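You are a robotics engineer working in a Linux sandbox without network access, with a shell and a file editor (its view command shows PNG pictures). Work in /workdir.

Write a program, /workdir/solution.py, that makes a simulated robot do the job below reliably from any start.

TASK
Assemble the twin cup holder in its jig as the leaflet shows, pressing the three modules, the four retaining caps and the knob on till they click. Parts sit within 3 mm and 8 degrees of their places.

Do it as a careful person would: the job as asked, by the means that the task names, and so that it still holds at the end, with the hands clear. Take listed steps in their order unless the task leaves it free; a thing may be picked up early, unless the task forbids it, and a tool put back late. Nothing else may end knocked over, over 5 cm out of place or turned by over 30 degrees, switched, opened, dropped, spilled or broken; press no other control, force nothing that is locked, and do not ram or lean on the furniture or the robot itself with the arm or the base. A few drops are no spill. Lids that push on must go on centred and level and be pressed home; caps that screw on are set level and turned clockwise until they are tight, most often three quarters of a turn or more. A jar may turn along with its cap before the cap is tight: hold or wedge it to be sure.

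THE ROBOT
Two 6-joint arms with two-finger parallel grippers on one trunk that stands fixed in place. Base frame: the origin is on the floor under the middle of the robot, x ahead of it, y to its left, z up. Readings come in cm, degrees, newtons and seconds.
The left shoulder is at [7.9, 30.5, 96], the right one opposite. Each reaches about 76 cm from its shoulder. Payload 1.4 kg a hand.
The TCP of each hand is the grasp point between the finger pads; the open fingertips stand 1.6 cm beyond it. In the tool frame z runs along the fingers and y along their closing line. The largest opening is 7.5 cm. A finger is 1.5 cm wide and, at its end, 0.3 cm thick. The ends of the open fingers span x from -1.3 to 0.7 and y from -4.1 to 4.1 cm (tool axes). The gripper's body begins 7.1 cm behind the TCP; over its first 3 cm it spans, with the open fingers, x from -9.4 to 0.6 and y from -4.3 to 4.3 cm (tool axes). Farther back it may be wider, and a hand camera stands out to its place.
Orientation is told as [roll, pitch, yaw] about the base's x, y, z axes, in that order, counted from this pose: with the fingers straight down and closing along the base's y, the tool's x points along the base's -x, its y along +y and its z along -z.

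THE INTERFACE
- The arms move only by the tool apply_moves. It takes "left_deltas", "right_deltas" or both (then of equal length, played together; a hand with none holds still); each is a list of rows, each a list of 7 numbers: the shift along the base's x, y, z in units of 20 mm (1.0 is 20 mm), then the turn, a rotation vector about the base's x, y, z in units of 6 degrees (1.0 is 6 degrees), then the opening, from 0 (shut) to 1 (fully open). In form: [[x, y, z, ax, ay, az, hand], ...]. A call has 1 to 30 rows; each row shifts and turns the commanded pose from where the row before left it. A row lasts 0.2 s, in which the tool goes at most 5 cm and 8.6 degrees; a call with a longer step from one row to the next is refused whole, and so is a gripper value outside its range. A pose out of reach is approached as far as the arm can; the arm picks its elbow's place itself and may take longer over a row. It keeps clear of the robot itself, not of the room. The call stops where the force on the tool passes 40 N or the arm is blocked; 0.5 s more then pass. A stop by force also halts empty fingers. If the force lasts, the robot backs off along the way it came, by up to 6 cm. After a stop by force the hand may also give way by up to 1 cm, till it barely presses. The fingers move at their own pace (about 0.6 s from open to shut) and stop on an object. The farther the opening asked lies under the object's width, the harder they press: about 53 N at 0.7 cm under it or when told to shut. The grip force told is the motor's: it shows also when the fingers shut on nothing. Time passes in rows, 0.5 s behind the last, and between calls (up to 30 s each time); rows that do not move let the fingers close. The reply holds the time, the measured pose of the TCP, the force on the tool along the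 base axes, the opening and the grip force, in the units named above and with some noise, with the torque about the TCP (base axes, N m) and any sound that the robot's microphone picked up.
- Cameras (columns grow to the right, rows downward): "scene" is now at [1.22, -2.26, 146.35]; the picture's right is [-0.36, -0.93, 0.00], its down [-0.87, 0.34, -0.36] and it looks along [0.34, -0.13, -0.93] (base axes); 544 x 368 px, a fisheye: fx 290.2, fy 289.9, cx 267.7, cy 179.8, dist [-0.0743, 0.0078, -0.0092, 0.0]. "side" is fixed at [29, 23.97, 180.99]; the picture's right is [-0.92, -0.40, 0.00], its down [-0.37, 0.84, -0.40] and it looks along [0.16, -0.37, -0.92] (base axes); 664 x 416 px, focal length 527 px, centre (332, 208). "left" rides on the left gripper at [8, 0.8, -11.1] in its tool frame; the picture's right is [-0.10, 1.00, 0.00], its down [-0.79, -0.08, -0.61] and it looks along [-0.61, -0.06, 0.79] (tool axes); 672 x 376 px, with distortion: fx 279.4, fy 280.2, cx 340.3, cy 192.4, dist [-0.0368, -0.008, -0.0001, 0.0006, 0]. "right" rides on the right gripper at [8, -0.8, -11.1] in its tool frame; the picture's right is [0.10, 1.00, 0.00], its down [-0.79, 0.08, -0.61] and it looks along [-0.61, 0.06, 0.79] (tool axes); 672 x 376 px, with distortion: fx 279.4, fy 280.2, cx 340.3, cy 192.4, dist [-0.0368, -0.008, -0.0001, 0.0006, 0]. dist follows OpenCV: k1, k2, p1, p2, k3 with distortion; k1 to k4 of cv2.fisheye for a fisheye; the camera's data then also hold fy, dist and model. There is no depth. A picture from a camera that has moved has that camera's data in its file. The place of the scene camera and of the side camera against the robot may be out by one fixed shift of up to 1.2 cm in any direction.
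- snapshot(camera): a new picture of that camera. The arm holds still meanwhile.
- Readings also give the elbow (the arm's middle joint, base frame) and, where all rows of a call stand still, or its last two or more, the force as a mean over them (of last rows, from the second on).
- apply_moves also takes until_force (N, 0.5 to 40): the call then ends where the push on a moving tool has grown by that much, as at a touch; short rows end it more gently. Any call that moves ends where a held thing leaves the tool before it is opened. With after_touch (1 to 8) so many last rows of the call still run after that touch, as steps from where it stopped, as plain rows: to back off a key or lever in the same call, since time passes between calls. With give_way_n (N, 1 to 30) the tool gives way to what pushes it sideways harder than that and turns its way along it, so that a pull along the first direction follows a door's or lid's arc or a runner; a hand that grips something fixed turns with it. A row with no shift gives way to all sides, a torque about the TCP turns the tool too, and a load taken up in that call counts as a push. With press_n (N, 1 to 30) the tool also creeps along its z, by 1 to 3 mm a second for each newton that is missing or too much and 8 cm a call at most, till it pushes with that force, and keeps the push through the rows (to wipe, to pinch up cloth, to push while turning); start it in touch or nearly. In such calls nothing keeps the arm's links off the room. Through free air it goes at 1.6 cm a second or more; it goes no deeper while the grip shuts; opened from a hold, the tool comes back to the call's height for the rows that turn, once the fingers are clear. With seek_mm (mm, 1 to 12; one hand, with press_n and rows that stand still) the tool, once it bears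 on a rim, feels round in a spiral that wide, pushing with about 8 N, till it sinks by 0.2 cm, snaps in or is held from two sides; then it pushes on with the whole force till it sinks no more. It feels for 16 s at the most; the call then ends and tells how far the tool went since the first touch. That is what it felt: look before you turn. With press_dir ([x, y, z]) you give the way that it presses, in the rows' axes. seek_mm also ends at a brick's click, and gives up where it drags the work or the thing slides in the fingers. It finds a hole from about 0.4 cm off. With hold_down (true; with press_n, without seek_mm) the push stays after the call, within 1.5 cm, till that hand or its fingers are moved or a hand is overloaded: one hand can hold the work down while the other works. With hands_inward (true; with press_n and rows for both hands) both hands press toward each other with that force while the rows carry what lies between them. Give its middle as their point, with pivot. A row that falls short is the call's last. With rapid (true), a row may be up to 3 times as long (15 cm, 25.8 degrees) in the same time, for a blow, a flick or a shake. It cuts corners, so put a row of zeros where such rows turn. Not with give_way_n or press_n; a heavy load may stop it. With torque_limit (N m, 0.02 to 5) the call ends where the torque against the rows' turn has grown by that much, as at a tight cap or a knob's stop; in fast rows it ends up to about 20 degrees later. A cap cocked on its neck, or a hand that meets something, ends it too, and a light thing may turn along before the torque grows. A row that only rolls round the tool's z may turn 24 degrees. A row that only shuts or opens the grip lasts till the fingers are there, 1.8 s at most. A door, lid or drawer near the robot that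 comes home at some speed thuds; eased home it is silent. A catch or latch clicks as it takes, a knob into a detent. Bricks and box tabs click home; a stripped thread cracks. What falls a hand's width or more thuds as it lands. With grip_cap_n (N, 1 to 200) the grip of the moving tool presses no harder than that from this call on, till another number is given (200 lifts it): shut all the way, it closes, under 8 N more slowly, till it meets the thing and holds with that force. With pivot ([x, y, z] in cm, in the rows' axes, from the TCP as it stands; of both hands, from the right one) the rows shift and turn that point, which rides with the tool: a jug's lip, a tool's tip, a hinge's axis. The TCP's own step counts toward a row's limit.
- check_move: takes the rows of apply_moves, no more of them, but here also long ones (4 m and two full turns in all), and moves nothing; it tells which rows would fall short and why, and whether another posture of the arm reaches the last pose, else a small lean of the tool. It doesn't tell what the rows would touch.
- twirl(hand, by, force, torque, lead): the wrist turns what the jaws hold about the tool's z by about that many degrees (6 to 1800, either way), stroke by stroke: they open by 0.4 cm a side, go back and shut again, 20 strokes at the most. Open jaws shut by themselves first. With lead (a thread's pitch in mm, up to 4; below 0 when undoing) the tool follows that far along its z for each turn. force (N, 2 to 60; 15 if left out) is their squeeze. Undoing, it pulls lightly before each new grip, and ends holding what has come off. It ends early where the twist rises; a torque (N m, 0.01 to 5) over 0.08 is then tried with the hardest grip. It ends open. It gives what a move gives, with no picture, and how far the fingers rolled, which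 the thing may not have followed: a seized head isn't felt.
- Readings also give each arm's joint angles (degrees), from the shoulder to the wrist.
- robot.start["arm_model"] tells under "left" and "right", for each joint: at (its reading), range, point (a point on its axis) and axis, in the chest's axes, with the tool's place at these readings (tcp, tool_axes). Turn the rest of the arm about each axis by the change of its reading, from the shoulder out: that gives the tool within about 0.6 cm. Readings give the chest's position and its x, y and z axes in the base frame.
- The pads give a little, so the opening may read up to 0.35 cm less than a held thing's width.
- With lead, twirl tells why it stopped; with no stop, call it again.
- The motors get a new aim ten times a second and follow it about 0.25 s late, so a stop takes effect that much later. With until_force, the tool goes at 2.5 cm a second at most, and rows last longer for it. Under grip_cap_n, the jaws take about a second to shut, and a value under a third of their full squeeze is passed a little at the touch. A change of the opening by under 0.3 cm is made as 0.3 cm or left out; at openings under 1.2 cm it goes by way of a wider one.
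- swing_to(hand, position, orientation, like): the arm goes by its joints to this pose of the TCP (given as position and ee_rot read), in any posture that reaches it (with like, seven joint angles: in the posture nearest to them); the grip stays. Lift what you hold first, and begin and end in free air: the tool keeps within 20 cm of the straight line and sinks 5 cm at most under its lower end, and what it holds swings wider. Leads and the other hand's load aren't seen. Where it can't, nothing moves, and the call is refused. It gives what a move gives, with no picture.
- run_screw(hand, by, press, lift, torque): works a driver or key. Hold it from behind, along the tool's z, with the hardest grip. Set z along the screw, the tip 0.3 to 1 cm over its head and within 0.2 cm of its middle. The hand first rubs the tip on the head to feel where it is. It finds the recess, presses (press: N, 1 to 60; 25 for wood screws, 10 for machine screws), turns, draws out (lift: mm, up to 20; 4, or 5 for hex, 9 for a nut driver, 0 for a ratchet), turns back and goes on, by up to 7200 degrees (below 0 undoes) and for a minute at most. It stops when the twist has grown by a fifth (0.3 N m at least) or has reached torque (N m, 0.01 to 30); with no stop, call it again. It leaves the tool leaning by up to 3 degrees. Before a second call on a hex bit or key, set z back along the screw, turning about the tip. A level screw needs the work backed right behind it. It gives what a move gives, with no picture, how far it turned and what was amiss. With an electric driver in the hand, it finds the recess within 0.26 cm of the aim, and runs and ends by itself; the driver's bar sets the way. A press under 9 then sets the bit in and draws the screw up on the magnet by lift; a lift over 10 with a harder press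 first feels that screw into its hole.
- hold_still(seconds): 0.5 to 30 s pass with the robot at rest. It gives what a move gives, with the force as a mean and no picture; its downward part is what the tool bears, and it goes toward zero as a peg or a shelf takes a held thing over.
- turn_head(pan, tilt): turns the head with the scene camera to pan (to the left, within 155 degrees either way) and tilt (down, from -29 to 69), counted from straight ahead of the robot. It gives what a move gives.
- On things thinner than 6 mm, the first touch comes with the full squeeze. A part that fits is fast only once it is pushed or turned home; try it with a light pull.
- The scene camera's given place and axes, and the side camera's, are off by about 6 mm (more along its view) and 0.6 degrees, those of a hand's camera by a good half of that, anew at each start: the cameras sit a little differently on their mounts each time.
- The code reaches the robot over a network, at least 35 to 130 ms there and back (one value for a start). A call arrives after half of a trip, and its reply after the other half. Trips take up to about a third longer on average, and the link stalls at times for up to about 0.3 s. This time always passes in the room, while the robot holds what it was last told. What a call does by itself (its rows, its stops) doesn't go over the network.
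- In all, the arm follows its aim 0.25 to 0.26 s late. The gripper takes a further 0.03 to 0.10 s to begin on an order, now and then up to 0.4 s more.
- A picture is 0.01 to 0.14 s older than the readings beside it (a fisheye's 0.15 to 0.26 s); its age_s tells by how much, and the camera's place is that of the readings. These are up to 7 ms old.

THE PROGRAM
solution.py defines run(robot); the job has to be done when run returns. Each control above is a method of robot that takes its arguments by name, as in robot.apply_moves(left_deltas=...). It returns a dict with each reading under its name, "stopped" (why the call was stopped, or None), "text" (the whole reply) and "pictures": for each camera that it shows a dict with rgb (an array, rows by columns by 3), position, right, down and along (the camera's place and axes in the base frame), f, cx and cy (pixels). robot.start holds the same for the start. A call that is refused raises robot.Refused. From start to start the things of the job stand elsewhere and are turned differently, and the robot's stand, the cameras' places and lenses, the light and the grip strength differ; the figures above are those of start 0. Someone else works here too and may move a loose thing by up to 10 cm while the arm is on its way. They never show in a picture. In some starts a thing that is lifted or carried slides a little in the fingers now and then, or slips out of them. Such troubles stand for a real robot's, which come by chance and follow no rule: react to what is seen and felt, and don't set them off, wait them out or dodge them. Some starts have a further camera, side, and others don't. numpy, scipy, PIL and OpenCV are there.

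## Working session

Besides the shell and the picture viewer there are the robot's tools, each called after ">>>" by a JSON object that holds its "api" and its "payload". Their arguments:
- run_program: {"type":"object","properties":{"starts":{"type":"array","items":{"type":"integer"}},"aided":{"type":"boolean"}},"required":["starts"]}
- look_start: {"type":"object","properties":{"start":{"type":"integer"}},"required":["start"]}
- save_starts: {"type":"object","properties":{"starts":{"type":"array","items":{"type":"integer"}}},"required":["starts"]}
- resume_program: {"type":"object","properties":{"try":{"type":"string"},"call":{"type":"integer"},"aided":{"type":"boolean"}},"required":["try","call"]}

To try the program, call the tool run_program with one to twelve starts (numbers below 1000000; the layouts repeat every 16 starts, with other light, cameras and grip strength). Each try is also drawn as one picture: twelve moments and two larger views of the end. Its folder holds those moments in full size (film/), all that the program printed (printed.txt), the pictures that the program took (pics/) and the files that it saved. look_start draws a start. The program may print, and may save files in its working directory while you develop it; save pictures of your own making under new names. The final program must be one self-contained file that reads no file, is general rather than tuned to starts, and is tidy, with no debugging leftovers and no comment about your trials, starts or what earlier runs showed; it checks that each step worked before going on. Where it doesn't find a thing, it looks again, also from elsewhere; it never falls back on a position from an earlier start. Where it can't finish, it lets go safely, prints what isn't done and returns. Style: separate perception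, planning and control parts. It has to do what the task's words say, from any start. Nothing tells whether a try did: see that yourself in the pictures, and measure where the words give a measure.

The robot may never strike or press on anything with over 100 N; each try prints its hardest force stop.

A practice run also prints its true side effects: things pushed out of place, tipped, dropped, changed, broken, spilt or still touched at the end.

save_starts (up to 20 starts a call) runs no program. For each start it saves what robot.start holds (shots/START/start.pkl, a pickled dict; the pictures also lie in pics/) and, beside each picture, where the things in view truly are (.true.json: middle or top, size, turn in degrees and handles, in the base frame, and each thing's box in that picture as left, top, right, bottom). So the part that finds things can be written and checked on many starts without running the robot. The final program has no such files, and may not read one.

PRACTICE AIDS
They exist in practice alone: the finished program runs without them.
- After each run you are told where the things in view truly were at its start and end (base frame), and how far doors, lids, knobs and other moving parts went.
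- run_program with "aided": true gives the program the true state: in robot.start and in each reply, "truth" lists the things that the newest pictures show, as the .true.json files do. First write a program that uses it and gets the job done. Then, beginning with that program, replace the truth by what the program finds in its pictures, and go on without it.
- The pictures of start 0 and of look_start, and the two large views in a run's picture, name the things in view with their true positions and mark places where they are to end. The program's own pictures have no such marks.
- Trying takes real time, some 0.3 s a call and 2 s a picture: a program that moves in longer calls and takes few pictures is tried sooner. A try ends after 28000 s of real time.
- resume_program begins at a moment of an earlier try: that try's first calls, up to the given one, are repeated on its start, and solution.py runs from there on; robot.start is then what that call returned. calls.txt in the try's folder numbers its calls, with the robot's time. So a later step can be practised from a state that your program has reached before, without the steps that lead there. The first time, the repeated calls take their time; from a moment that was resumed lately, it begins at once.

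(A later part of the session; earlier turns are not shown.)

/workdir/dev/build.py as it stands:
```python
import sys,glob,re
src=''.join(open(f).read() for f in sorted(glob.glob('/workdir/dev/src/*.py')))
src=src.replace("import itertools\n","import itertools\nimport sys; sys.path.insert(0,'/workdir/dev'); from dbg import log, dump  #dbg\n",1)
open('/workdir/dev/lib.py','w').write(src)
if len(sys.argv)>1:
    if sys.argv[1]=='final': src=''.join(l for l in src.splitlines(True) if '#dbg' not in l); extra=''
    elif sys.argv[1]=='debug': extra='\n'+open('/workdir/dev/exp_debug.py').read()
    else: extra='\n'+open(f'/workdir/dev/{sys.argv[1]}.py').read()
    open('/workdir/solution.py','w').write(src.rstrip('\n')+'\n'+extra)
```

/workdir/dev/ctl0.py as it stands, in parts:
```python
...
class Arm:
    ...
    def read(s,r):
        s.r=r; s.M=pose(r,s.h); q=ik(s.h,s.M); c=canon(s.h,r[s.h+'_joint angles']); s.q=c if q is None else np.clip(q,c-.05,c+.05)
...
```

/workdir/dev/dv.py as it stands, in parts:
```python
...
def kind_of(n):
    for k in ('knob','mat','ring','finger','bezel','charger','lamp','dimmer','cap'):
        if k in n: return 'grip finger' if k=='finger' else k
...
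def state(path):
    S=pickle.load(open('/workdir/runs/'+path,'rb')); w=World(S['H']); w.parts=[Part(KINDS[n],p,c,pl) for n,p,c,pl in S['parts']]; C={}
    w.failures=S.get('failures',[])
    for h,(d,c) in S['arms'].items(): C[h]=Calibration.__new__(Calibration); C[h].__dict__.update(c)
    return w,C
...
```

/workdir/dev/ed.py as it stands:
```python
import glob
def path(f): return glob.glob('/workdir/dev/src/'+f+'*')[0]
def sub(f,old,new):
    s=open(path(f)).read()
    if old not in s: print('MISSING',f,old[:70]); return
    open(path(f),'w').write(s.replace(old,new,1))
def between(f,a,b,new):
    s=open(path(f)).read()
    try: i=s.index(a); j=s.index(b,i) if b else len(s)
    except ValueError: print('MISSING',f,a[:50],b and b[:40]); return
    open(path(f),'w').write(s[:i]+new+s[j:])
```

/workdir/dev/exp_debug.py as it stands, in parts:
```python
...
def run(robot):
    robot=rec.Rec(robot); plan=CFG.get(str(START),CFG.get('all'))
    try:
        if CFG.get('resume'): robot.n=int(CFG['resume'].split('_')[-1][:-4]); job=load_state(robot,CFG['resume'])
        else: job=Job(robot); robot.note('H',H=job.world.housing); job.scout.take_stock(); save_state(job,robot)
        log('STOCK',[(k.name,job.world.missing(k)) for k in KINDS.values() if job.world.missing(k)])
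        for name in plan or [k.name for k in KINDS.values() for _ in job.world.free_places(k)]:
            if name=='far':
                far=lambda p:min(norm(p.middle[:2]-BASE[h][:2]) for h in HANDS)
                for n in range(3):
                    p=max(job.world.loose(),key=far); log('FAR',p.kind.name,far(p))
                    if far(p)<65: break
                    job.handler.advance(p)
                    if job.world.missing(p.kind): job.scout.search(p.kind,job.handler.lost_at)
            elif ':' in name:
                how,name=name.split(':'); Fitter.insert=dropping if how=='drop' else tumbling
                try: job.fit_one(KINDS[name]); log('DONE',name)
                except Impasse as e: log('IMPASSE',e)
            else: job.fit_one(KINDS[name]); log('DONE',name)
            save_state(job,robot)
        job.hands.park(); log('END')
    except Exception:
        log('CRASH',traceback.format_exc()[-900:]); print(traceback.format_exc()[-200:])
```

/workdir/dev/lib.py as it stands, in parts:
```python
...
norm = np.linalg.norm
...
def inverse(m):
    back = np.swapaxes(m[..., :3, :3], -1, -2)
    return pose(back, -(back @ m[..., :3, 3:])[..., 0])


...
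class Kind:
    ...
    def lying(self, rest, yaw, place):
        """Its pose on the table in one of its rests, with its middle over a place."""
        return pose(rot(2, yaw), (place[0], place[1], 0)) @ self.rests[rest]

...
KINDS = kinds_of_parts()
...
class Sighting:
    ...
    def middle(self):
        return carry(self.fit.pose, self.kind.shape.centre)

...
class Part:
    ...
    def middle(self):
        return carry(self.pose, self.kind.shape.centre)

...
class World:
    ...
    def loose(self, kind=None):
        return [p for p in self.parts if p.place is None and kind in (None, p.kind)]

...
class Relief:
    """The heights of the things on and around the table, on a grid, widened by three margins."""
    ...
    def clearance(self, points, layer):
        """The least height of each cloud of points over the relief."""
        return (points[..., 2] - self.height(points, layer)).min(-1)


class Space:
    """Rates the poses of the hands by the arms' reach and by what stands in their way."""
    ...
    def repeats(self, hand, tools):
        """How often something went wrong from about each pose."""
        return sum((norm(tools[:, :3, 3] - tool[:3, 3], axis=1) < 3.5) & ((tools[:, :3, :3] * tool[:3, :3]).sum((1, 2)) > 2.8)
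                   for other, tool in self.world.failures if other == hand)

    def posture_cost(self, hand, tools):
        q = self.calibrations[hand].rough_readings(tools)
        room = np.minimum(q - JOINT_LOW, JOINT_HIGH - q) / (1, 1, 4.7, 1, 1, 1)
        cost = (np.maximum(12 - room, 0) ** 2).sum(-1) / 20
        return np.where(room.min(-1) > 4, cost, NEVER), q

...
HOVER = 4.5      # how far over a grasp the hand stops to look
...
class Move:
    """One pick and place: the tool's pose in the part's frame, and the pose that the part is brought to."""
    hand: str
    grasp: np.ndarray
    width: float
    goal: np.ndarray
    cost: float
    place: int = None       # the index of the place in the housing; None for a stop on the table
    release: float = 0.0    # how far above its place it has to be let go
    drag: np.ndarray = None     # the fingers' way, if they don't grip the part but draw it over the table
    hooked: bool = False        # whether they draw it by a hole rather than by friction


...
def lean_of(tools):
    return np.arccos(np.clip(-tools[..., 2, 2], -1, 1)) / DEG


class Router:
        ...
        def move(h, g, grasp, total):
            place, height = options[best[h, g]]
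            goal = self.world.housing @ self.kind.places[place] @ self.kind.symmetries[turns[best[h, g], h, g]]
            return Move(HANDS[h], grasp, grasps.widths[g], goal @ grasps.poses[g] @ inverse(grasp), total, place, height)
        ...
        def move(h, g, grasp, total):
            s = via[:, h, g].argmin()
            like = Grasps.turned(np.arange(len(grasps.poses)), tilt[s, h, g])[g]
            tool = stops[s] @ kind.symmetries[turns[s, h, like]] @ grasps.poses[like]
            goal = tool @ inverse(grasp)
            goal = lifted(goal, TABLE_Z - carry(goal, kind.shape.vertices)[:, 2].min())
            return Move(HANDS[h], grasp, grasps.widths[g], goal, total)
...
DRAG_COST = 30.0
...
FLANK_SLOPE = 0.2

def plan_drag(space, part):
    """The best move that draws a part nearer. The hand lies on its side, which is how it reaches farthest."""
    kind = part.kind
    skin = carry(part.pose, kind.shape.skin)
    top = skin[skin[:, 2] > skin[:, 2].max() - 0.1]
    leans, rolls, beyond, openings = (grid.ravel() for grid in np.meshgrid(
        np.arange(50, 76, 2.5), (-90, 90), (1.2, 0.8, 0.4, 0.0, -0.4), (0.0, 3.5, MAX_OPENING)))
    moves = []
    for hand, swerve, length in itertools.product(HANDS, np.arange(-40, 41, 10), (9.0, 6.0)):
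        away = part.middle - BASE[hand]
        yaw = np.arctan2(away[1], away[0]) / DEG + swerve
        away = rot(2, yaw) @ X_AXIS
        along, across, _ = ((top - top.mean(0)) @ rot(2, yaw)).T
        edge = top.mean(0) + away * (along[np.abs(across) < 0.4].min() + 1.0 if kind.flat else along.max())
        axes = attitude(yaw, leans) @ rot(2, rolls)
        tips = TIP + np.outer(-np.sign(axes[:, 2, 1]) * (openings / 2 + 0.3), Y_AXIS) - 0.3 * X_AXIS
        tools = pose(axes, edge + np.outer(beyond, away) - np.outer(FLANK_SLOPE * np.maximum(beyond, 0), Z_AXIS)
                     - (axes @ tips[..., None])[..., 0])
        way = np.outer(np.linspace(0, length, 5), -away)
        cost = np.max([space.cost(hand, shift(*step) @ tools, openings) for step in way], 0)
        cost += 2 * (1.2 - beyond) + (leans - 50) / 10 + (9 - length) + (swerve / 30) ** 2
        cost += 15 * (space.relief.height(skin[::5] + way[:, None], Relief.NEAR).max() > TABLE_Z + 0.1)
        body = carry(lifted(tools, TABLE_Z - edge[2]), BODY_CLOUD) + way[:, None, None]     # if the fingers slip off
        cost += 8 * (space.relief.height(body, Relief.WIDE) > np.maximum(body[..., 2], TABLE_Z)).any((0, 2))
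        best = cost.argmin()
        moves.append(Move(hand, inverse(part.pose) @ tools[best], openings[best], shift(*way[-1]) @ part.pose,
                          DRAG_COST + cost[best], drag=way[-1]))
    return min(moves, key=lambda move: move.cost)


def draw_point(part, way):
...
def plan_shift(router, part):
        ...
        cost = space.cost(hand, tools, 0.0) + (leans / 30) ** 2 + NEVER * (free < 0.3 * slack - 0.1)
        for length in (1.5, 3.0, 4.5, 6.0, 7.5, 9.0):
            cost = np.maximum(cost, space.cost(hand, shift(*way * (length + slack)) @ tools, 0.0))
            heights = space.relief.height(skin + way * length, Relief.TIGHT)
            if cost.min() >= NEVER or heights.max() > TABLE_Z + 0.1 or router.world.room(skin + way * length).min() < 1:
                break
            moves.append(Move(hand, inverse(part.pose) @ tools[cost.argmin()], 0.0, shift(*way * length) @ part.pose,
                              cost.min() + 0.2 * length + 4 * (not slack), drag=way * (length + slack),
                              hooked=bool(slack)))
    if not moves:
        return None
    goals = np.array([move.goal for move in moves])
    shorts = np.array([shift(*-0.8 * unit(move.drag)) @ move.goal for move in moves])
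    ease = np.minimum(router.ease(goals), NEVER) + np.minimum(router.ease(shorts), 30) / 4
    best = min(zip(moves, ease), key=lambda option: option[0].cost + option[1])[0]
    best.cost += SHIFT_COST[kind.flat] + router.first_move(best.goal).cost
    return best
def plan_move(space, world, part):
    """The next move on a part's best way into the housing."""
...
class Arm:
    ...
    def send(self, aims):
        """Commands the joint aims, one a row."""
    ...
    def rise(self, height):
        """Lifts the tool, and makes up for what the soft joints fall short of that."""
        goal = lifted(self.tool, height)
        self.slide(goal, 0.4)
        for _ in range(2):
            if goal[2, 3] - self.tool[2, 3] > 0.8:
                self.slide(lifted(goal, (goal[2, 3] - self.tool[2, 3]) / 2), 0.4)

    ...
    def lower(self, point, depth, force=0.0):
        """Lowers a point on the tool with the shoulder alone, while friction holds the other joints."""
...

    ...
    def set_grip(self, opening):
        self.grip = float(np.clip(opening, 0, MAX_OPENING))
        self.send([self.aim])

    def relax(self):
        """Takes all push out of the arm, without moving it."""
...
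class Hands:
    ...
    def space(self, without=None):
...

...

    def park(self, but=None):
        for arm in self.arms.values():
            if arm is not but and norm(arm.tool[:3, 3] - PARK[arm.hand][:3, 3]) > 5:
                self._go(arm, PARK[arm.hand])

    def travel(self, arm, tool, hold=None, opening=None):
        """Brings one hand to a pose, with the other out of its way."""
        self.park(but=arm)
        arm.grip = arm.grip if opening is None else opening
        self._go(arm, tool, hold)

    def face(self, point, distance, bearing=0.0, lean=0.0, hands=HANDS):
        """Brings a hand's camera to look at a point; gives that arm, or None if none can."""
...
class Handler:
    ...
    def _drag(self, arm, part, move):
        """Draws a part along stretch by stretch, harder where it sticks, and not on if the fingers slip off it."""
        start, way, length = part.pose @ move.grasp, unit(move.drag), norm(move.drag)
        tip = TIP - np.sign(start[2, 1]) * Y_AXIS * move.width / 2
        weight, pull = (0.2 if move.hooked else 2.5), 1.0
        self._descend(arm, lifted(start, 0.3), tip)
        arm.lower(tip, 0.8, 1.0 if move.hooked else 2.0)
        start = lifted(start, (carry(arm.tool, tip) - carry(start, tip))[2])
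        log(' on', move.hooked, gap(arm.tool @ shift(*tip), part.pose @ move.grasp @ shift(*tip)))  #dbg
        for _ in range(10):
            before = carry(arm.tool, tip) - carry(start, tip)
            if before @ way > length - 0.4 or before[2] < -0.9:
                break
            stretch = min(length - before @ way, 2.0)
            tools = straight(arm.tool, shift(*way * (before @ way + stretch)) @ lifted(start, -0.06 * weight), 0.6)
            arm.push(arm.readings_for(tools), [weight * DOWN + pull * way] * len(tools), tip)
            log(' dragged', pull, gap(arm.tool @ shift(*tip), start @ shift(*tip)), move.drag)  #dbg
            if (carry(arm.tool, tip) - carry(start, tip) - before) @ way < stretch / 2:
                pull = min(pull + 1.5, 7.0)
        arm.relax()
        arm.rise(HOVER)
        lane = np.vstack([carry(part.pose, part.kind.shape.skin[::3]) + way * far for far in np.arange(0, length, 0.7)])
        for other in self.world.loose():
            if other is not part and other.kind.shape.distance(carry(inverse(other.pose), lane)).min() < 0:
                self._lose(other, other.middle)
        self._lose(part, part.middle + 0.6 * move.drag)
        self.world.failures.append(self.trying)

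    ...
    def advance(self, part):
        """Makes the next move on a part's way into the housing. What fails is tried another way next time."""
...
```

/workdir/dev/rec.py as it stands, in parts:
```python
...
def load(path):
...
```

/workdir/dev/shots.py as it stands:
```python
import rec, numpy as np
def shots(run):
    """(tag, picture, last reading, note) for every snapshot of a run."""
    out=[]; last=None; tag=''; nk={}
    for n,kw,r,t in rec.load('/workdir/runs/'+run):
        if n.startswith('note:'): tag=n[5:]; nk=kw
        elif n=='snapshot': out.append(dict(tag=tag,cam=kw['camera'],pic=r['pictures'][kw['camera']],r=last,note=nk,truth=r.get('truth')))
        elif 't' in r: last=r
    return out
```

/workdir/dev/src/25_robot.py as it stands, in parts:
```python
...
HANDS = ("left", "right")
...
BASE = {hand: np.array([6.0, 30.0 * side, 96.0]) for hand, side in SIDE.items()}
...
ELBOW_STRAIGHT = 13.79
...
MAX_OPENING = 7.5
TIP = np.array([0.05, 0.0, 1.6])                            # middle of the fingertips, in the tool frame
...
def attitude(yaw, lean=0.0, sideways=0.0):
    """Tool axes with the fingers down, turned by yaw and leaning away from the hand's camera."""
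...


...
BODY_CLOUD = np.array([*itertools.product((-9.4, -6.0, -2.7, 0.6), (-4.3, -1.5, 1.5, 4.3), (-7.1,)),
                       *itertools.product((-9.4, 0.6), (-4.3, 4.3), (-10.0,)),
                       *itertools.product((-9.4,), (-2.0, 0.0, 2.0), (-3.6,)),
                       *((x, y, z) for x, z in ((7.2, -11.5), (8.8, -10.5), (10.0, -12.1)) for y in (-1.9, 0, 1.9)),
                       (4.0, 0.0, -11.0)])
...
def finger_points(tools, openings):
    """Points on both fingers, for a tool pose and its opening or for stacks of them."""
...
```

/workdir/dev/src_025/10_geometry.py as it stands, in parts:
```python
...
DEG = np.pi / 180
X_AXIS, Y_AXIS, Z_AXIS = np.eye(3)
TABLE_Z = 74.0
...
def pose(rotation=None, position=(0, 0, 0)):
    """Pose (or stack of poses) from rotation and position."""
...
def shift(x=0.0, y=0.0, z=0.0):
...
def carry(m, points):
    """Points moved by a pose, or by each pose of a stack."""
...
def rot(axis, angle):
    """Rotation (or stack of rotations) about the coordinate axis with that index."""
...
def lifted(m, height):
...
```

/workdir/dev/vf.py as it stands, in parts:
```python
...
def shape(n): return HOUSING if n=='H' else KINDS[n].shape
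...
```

View /tmp/a.png

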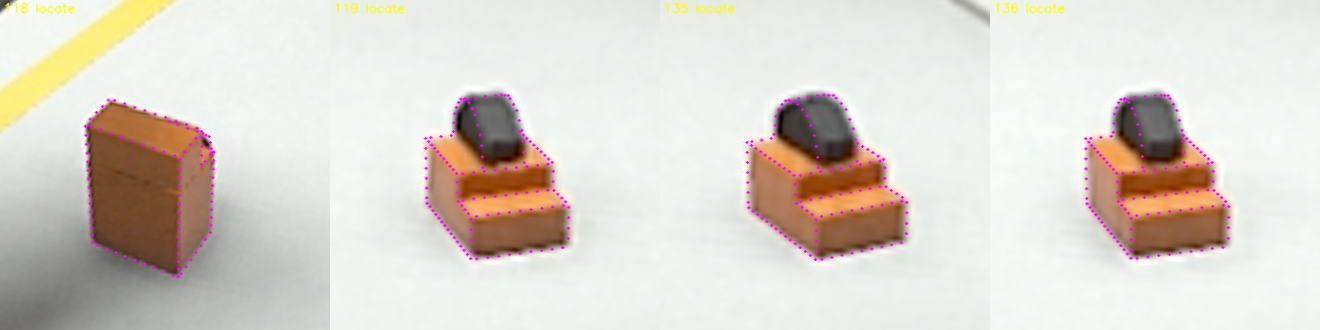

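```bash
cd /workdir/dev; python - <<'E'
from ed import *
between('63','def plan_drag(space, part):','        cost += 15 * (space','''def footholds(part, yaw):
    """Where a fingertip that points that way over the table can bear on a part, the farthest and best place first."""
    skin = carry(part.pose, part.kind.shape.skin)
    highest = skin[:, 2] > skin[:, 2].max() - 0.1
    centre = skin[highest].mean(0) * (1, 1, 0)
    along, across, heights = ((skin - centre) @ rot(2, yaw)).T
    under = np.abs(across) < 0.4
    reaches = (along[under].min() + 2.2 if part.kind.flat else along[highest].max() + 1.2) - 0.4 * np.arange(8)
    reaches = reaches[reaches > along[under].min() + 0.35]
    passed = reaches[:, None] - along[under]
    levels = np.where(passed > 0, heights[under] - FLANK_SLOPE * passed, 0).max(1)
    return centre + np.outer(reaches, rot(2, yaw) @ X_AXIS) + np.outer(levels, Z_AXIS)


def plan_drag(space, part):
    """The best move that draws a part nearer. The hand lies on its side, which is how it reaches farthest."""
    skin, moves = carry(part.pose, part.kind.shape.skin), []
    for hand, swerve, length in itertools.product(HANDS, np.arange(-40, 41, 10), (9.0, 6.0)):
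        away = part.middle - BASE[hand]
        yaw = np.arctan2(away[1], away[0]) / DEG + swerve
        away, points = rot(2, yaw) @ X_AXIS, footholds(part, yaw)
        leans, rolls, ranks, openings = (grid.ravel() for grid in np.meshgrid(
            np.arange(50, 76, 2.5), (-90, 90), np.arange(len(points)), (0.0, 3.5, MAX_OPENING)))
        axes = attitude(yaw, leans) @ rot(2, rolls)
        tips = TIP + np.outer(-np.sign(axes[:, 2, 1]) * (openings / 2 + 0.3), Y_AXIS) - 0.3 * X_AXIS
        tools = pose(axes, points[ranks] - (axes @ tips[..., None])[..., 0])
        way = np.outer(np.linspace(0, length, 5), -away)
        cost = np.max([space.cost(hand, shift(*step) @ tools, openings) for step in way], 0)
        cost += 0.8 * ranks + (leans - 50) / 10 + (9 - length) + (swerve / 30) ** 2
''')
sub('63','''        body = carry(lifted(tools, TABLE_Z - edge[2]), BODY_CLOUD) + way[:, None, None]     # if the fingers slip off
''','''        body = carry(lifted(tools, TABLE_Z - skin[:, 2].max()), BODY_CLOUD) + way[:, None, None]    # after a slip
''')
sub('72','''        self.park(but=arm)
        arm.grip = arm.grip if opening is None else opening
''','''        self.park(but=arm)
        if opening not in (None, arm.grip):
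            self._get_clear(arm, opening)
            arm.grip = opening
''')
sub('72','''    def park(self, but=None):''','''    def _get_clear(self, arm, opening):
        """Lifts the hand till its fingers can go to an opening without meeting anything."""
        relief, widths = self.space().relief, np.linspace(arm.width, opening, 9)
        for _ in range(2):
            spare = relief.clearance(finger_points(np.array([arm.tool] * len(widths)), widths), Relief.NEAR).min()
            if spare < 0.3:
                arm.rise(1.5 - spare)

    def park(self, but=None):''')
sub('70','''        self.grip = float(np.clip(opening, 0, MAX_OPENING))
        self.send([self.aim])
''','''        self.grip = float(np.clip(opening, 0, MAX_OPENING))
        with suppress(Halted):      # the fingers move even if the arm can't hold its aim
            self.send([self.aim])
''')
E
grep -n "def finger_points" -A14 src/25_robot.py; grep -n "def lifted" -A6 src/10_geometry.py; grep -n "def state" -A14 dv.py; python build.py debug
```

```text
142:def finger_points(tools, openings):
143-    """Points on both fingers, for a tool pose and its opening or for stacks of them."""
144-    points = on_both_fingers(FINGER_CLOUD, openings)
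145-    return carry(tools, points.reshape(*points.shape[:-3], 2 * len(FINGER_CLOUD), 3))
146-
147-
90:def lifted(m, height):
91-    return shift(z=height) @ m
92-
93-
94-def unit(v):
95-    v = np.asarray(v, float)
96-    return v / np.maximum(norm(v, axis=-1, keepdims=True), 1e-12)
92:def state(path):
93-    S=pickle.load(open('/workdir/runs/'+path,'rb')); w=World(S['H']); w.parts=[Part(KINDS[n],p,c,pl) for n,p,c,pl in S['parts']]; C={}
94-    w.failures=S.get('failures',[])
95-    for h,(d,c) in S['arms'].items(): C[h]=Calibration.__new__(Calibration); C[h].__dict__.update(c)
96-    return w,C
97-def truth_at(run,t):
98-    out={}
99-    for n,kw,r,_ in rec.load('/workdir/runs/'+run):
100-        if r.get('t',0)>t: break
101-        if r.get('truth'): out=r['truth']
102-    return out
```

```bash
cd /workdir/dev; python - <<'E'
from ed import *
sub('72','arm.rise(1.5 - spare)','arm.rise(min(1.5 - spare, HOVER))')
E
python build.py debug; python - <<'E'
from dv import *
w,C=state('025_start70/state_350.pkl')
p=w.loose(KINDS['grip finger'])[0]; print(p.middle,p.pose[:3,:3])
def show(m,p):
    t=p.pose@m.grasp; tip=TIP-np.sign(t[2,1])*Y_AXIS*m.width/2
    print(m.hand,m.cost,m.drag,'lean',lean_of(t),'tip',carry(t,tip)-p.middle,m.width, 'bend',Space(w,C,p).posture_cost(m.hand,t[None])[1][0,2]-ELBOW_STRAIGHT)
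t0=time.time(); show(plan_move(Space(w,C,p),w,p),p); print(time.time()-t0)
K=p.kind; mid=p.middle.copy()
for rest in range(5):
  for yaw in (0,90,180,270):
    for dx in (0,1):
        p.pose=K.lying(rest,yaw,mid+(dx,0,0)); print(rest,yaw,dx,end=' '); show(plan_drag(Space(w,C,p),p),p)
E
```

```text
[79.58 16.34 75.16] [[ 0.   -0.09 -1.  ]
 [ 0.    1.   -0.09]
 [ 1.   -0.   -0.  ]]
left 47.24308008876032 [-9.    0.08 -0.  ] lean 75.00000000000018 tip [-0.09 -0.26  1.16] 7.5 bend 22.300089526136553
0.4183535575866699
0 0 0 left 37.081417878492985 [-9.    0.08 -0.  ] lean 75.0 tip [-0.32 -0.3   1.72] 7.5 bend 26.156628332321915
0 0 1 left 38.87399670750024 [-9.    0.06 -0.  ] lean 75.0 tip [-0.72 -0.3   1.72] 7.5 bend 19.614366167147317
0 90 0 left 39.530049022283535 [-9.    0.08 -0.  ] lean 75.0 tip [ 0.08 -1.09  1.72] 7.5 bend 20.48918311767364
0 90 1 left 1030.0 [-8.85  1.62 -0.  ] lean 50.0 tip [ 2.16 -1.49  1.41] 3.5 bend nan
0 180 0 left 48.31950482798135 [-9.    0.08 -0.  ] lean 75.0 tip [ 0.04 -0.29  0.84] 7.5 bend 20.554102827335015
0 180 1 left 1030.0 [-8.85  1.62 -0.  ] lean 50.0 tip [ 2.61 -0.64  1.37] 3.5 bend nan
0 270 0 left 39.08722146489342 [-9.    0.08 -0.  ] lean 75.0 tip [0.08 0.49 1.72] 7.5 bend 23.32515224069769
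0 270 1 left 1030.111111111111 [-9.    0.06 -0.  ] lean 50.0 tip [2.19 0.48 1.42] 3.5 bend nan
1 0 0 left 39.5559640786245 [-9.    0.08 -0.  ] lean 72.5 tip [-0.1  -0.3   1.16] 7.5 bend 18.830250985035626
1 0 1 left 1030.0 [-8.85  1.62 -0.  ] lean 50.0 tip [ 1.97 -0.6   1.11] 3.5 bend nan
1 90 0 left 39.41897299416027 [-8.88 -1.48 -0.  ] lean 72.5 tip [-0.27  0.01  1.14] 7.5 bend 21.705667418662557
1 90 1 left 1030.0 [-8.85  1.62 -0.  ] lean 50.0 tip [ 1.69 -0.25  1.13] 3.5 bend nan
1 180 0 left 38.07456584677966 [-9.    0.08 -0.  ] lean 72.5 tip [-0.42 -0.3   1.37] 7.5 bend 23.076670301148354
1 180 1 left 47.72819528025432 [-9.    0.06 -0.  ] lean 75.0 tip [-0.83 -0.3   1.22] 7.5 bend 19.29032759606374
1 270 0 left 39.69109149073476 [-8.88 -1.48 -0.  ] lean 72.5 tip [-0.28 -0.71  1.14] 7.5 bend 20.014306863121817
1 270 1 left 1030.0 [-8.85  1.62 -0.  ] lean 50.0 tip [ 1.7  -0.98  1.13] 3.5 bend nan
2 0 0 left 38.25733258003973 [-9.    0.08 -0.  ] lean 75.0 tip [-0.28 -0.47  1.18] 7.5 bend 23.5253799265655
2 0 1 left 1030.0 [-8.85  1.62 -0.  ] lean 50.0 tip [ 1.53 -0.86  0.86] 3.5 bend nan
2 90 0 left 40.91604469791268 [-9.    0.08 -0.  ] lean 75.0 tip [-0.19 -0.86  1.18] 7.5 bend 21.83065435029274
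2 90 1 left 1030.0 [-8.85  1.62 -0.  ] lean 50.0 tip [ 2.69 -1.33  0.89] 3.5 bend nan
2 180 0 left 49.60919600642906 [-8.88 -1.48 -0.  ] lean 75.0 tip [-0.23 -0.27  0.67] 7.5 bend 22.123576171303718
2 180 1 left 1030.0 [-8.85  1.62 -0.  ] lean 50.0 tip [ 2.62 -0.51  0.85] 3.5 bend nan
2 270 0 left 40.88590338971564 [-9.    0.08 -0.  ] lean 72.5 tip [-0.19  0.26  1.18] 7.5 bend 20.45318889404126
2 270 1 left 1030.0 [-8.85  1.62 -0.  ] lean 50.0 tip [ 2.59 -0.25  0.89] 7.5 bend nan
3 0 0 left 38.42648994967071 [-9.    0.08 -0.  ] lean 72.5 tip [-0.27 -0.13  1.18] 7.5 bend 20.820169043745693
3 0 1 left 1030.0 [-8.85  1.62 -0.  ] lean 50.0 tip [ 1.45 -0.5   0.88] 3.5 bend nan
3 90 0 left 40.91691104292255 [-9.    0.08 -0.  ] lean 75.0 tip [-0.19 -0.86  1.18] 7.5 bend 21.82511880173277
3 90 1 left 1030.0 [-8.85  1.62 -0.  ] lean 50.0 tip [ 2.68 -1.39  0.89] 3.5 bend nan
3 180 0 left 48.27259915374689 [-9.    0.08 -0.  ] lean 75.0 tip [-0.06 -0.46  1.09] 7.5 bend 20.844333542507087
3 180 1 left 1030.0 [-8.85  1.62 -0.  ] lean 50.0 tip [ 2.56 -0.84  0.86] 3.5 bend nan
3 270 0 left 40.89728783947141 [-9.    0.08 -0.  ] lean 72.5 tip [-0.18  0.27  1.18] 7.5 bend 20.383297227680877
3 270 1 left 1030.0 [-8.85  1.62 -0.  ] lean 50.0 tip [ 2.71 -0.21  0.89] 7.5 bend nan
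4 0 0 left 37.96311477747603 [-9.    0.08 -0.  ] lean 75.0 tip [ 0.22 -0.31  1.72] 7.5 bend 20.28635687444398
4 0 1 left 48.42466442824284 [-9.    0.06 -0.  ] lean 75.0 tip [-0.58 -0.3   1.72] 3.5 bend 19.684867255337174
4 90 0 left 39.45426497803401 [-9.    0.08 -0.  ] lean 75.0 tip [ 0.08 -0.85  1.72] 7.5 bend 20.958423025963747
4 90 1 left 1030.0 [-8.85  1.62 -0.  ] lean 50.0 tip [ 2.2  -1.26  1.42] 3.5 bend nan
4 180 0 left 40.477589068427235 [-9.    0.08 -0.  ] lean 72.5 tip [-0.35 -0.29  1.55] 7.5 bend 23.05663541958814
4 180 1 left 1030.0 [-8.85  1.62 -0.  ] lean 50.0 tip [ 2.6  -0.68  1.39] 3.5 bend nan
4 270 0 left 39.14975110468275 [-9.    0.08 -0.  ] lean 75.0 tip [0.08 0.25 1.72] 7.5 bend 22.91013363478511
4 270 1 left 1030.0 [-8.85  1.62 -0.  ] lean 50.0 tip [ 2.21 -0.16  1.41] 3.5 bend nan
```

```bash
cd /workdir/dev; grep -n "hooked" src/*.py; python - <<'E'
from ed import *
sub('62','''    hooked: bool = False        # whether they draw it by a hole rather than by friction
''','''    weight: float = 2.5         # how hard they bear on it meanwhile, in N
''')
sub('63','''                              hooked=bool(slack)))''','''                              weight=0.2 if slack else 2.5))''')
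sub('63','''        best = cost.argmin()
        moves.append(Move(hand, inverse(part.pose) @ tools[best], openings[best], shift(*way[-1]) @ part.pose,
                          DRAG_COST + cost[best], drag=way[-1]))
''','''        best = cost.argmin()
        # A part that tips over is to fall toward the robot, so it is touched lightly; else its foot would shoot away.
        weight = min(0.3 + 0.7 * space.repeats(hand, tools[[best]]).sum(), 2.5) if tips_over(skin, away) else 2.5
        moves.append(Move(hand, inverse(part.pose) @ tools[best], openings[best], shift(*way[-1]) @ part.pose,
                          DRAG_COST + cost[best], drag=way[-1], weight=weight))
''')
sub('63','''def plan_drag(space, part):''','''def tips_over(skin, away):
    """Whether a body tips over rather than slides, if it is drawn by its top against a direction."""
    along, heights = skin @ away, skin[:, 2] - skin[:, 2].min()
    return along[heights > heights.max() - 0.1].max() - along[heights < 0.05].min() < 0.42 * heights.max()


def plan_drag(space, part):''')
sub('85','''        weight, pull = (0.2 if move.hooked else 2.5), 1.0
''','''        weight, pull = move.weight, 1.0
''')
sub('85','arm.lower(tip, 0.8, 1.0 if move.hooked else 2.0)','arm.lower(tip, 0.8, min(weight + 0.8, 2.0))')
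sub('85',"log(' on', move.hooked,","log(' on', move.weight,")
sub('60','''        return sum((norm(tools[:, :3, 3] - tool[:3, 3], axis=1) < 3.5) & ((tools[:, :3, :3] * tool[:3, :3]).sum((1, 2)) > 2.8)
                   for other, tool in self.world.failures if other == hand)
''','''        failed = np.array([tool for other, tool in self.world.failures if other == hand]).reshape(-1, 1, 4, 4)
        near = norm(tools[:, :3, 3] - failed[..., :3, 3], axis=-1) < 3.5
        return (near & (np.einsum("nij,fij->fn", tools[:, :3, :3], failed[:, 0, :3, :3]) > 2.8)).sum(0)
''')
s=open('exp_debug.py').read()
s=s.replace("for n in range(3):\n                    p=max","for n in range(7):\n                    p=max").replace("if far(p)<65: break\n                    job.handler.advance(p)\n","if far(p)<70.2: break\n                    try: job.handler.advance(p)\n                    except Setback as e: log('SETBACK',repr(e))\n")
open('exp_debug.py','w').write(s)
E
python build.py debug; python - <<'E'
from dv import *
lay=pickle.load(open('lay.pkl','rb'))
for st in range(16):
    H,P=lay[st]; d=sorted(((min(norm(np.array(c[:2])-BASE[h][:2]) for h in HANDS),kind_of(k)) for k,c,yaw,size in P),reverse=True)[:2]; print(st,[(round(float(a),1),b) for a,b in d],end=';')
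w,C=state('025_start70/state_301.pkl')
p=max(w.loose(KINDS['grip finger']),key=lambda p:p.middle[0]); m=plan_move(Space(w,C,p),w,p); print(m.cost,m.weight); w.failures.append((m.hand,p.pose@m.grasp)); m=plan_move(Space(w,C,p),w,p); print(m.cost,m.weight)
E
```

```text
src/62_grasps.py:51:    hooked: bool = False        # whether they draw it by a hole rather than by friction
src/63_drags.py:81:                              hooked=bool(slack)))
src/85_handle.py:88:        weight, pull = (0.2 if move.hooked else 2.5), 1.0
src/85_handle.py:90:        arm.lower(tip, 0.8, 1.0 if move.hooked else 2.0)
src/85_handle.py:92:        log(' on', move.hooked, gap(arm.tool @ shift(*tip), part.pose @ move.grasp @ shift(*tip)))  #dbg
0 [(70.5, 'grip finger'), (67.2, 'grip finger')];1 [(72.9, 'grip finger'), (65.0, 'ring')];2 [(68.4, 'bezel'), (64.7, 'grip finger')];3 [(69.3, 'lamp'), (66.5, 'grip finger')];4 [(69.4, 'grip finger'), (68.7, 'ring')];5 [(74.5, 'mat'), (66.3, 'grip finger')];6 [(74.6, 'grip finger'), (67.9, 'grip finger')];7 [(69.4, 'grip finger'), (66.9, 'ring')];8 [(71.8, 'lamp'), (66.2, 'ring')];9 [(67.9, 'grip finger'), (67.4, 'cap')];10 [(67.2, 'ring'), (66.7, 'ring')];11 [(69.5, 'grip finger'), (66.7, 'ring')];12 [(71.3, 'charger'), (65.6, 'ring')];13 [(70.5, 'grip finger'), (63.2, 'lamp')];14 [(68.4, 'dimmer'), (66.6, 'bezel')];15 [(71.7, 'lamp'), (64.0, 'bezel')];37.53888619908069 0.3
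41.53888619908069 1.0
```

```bash
cd /workdir/dev; echo '{"all":["far"],"85":["far","mat"],"80":["far","mat"]}' > cfg.json; python build.py debug
```

```text
(no output)
```

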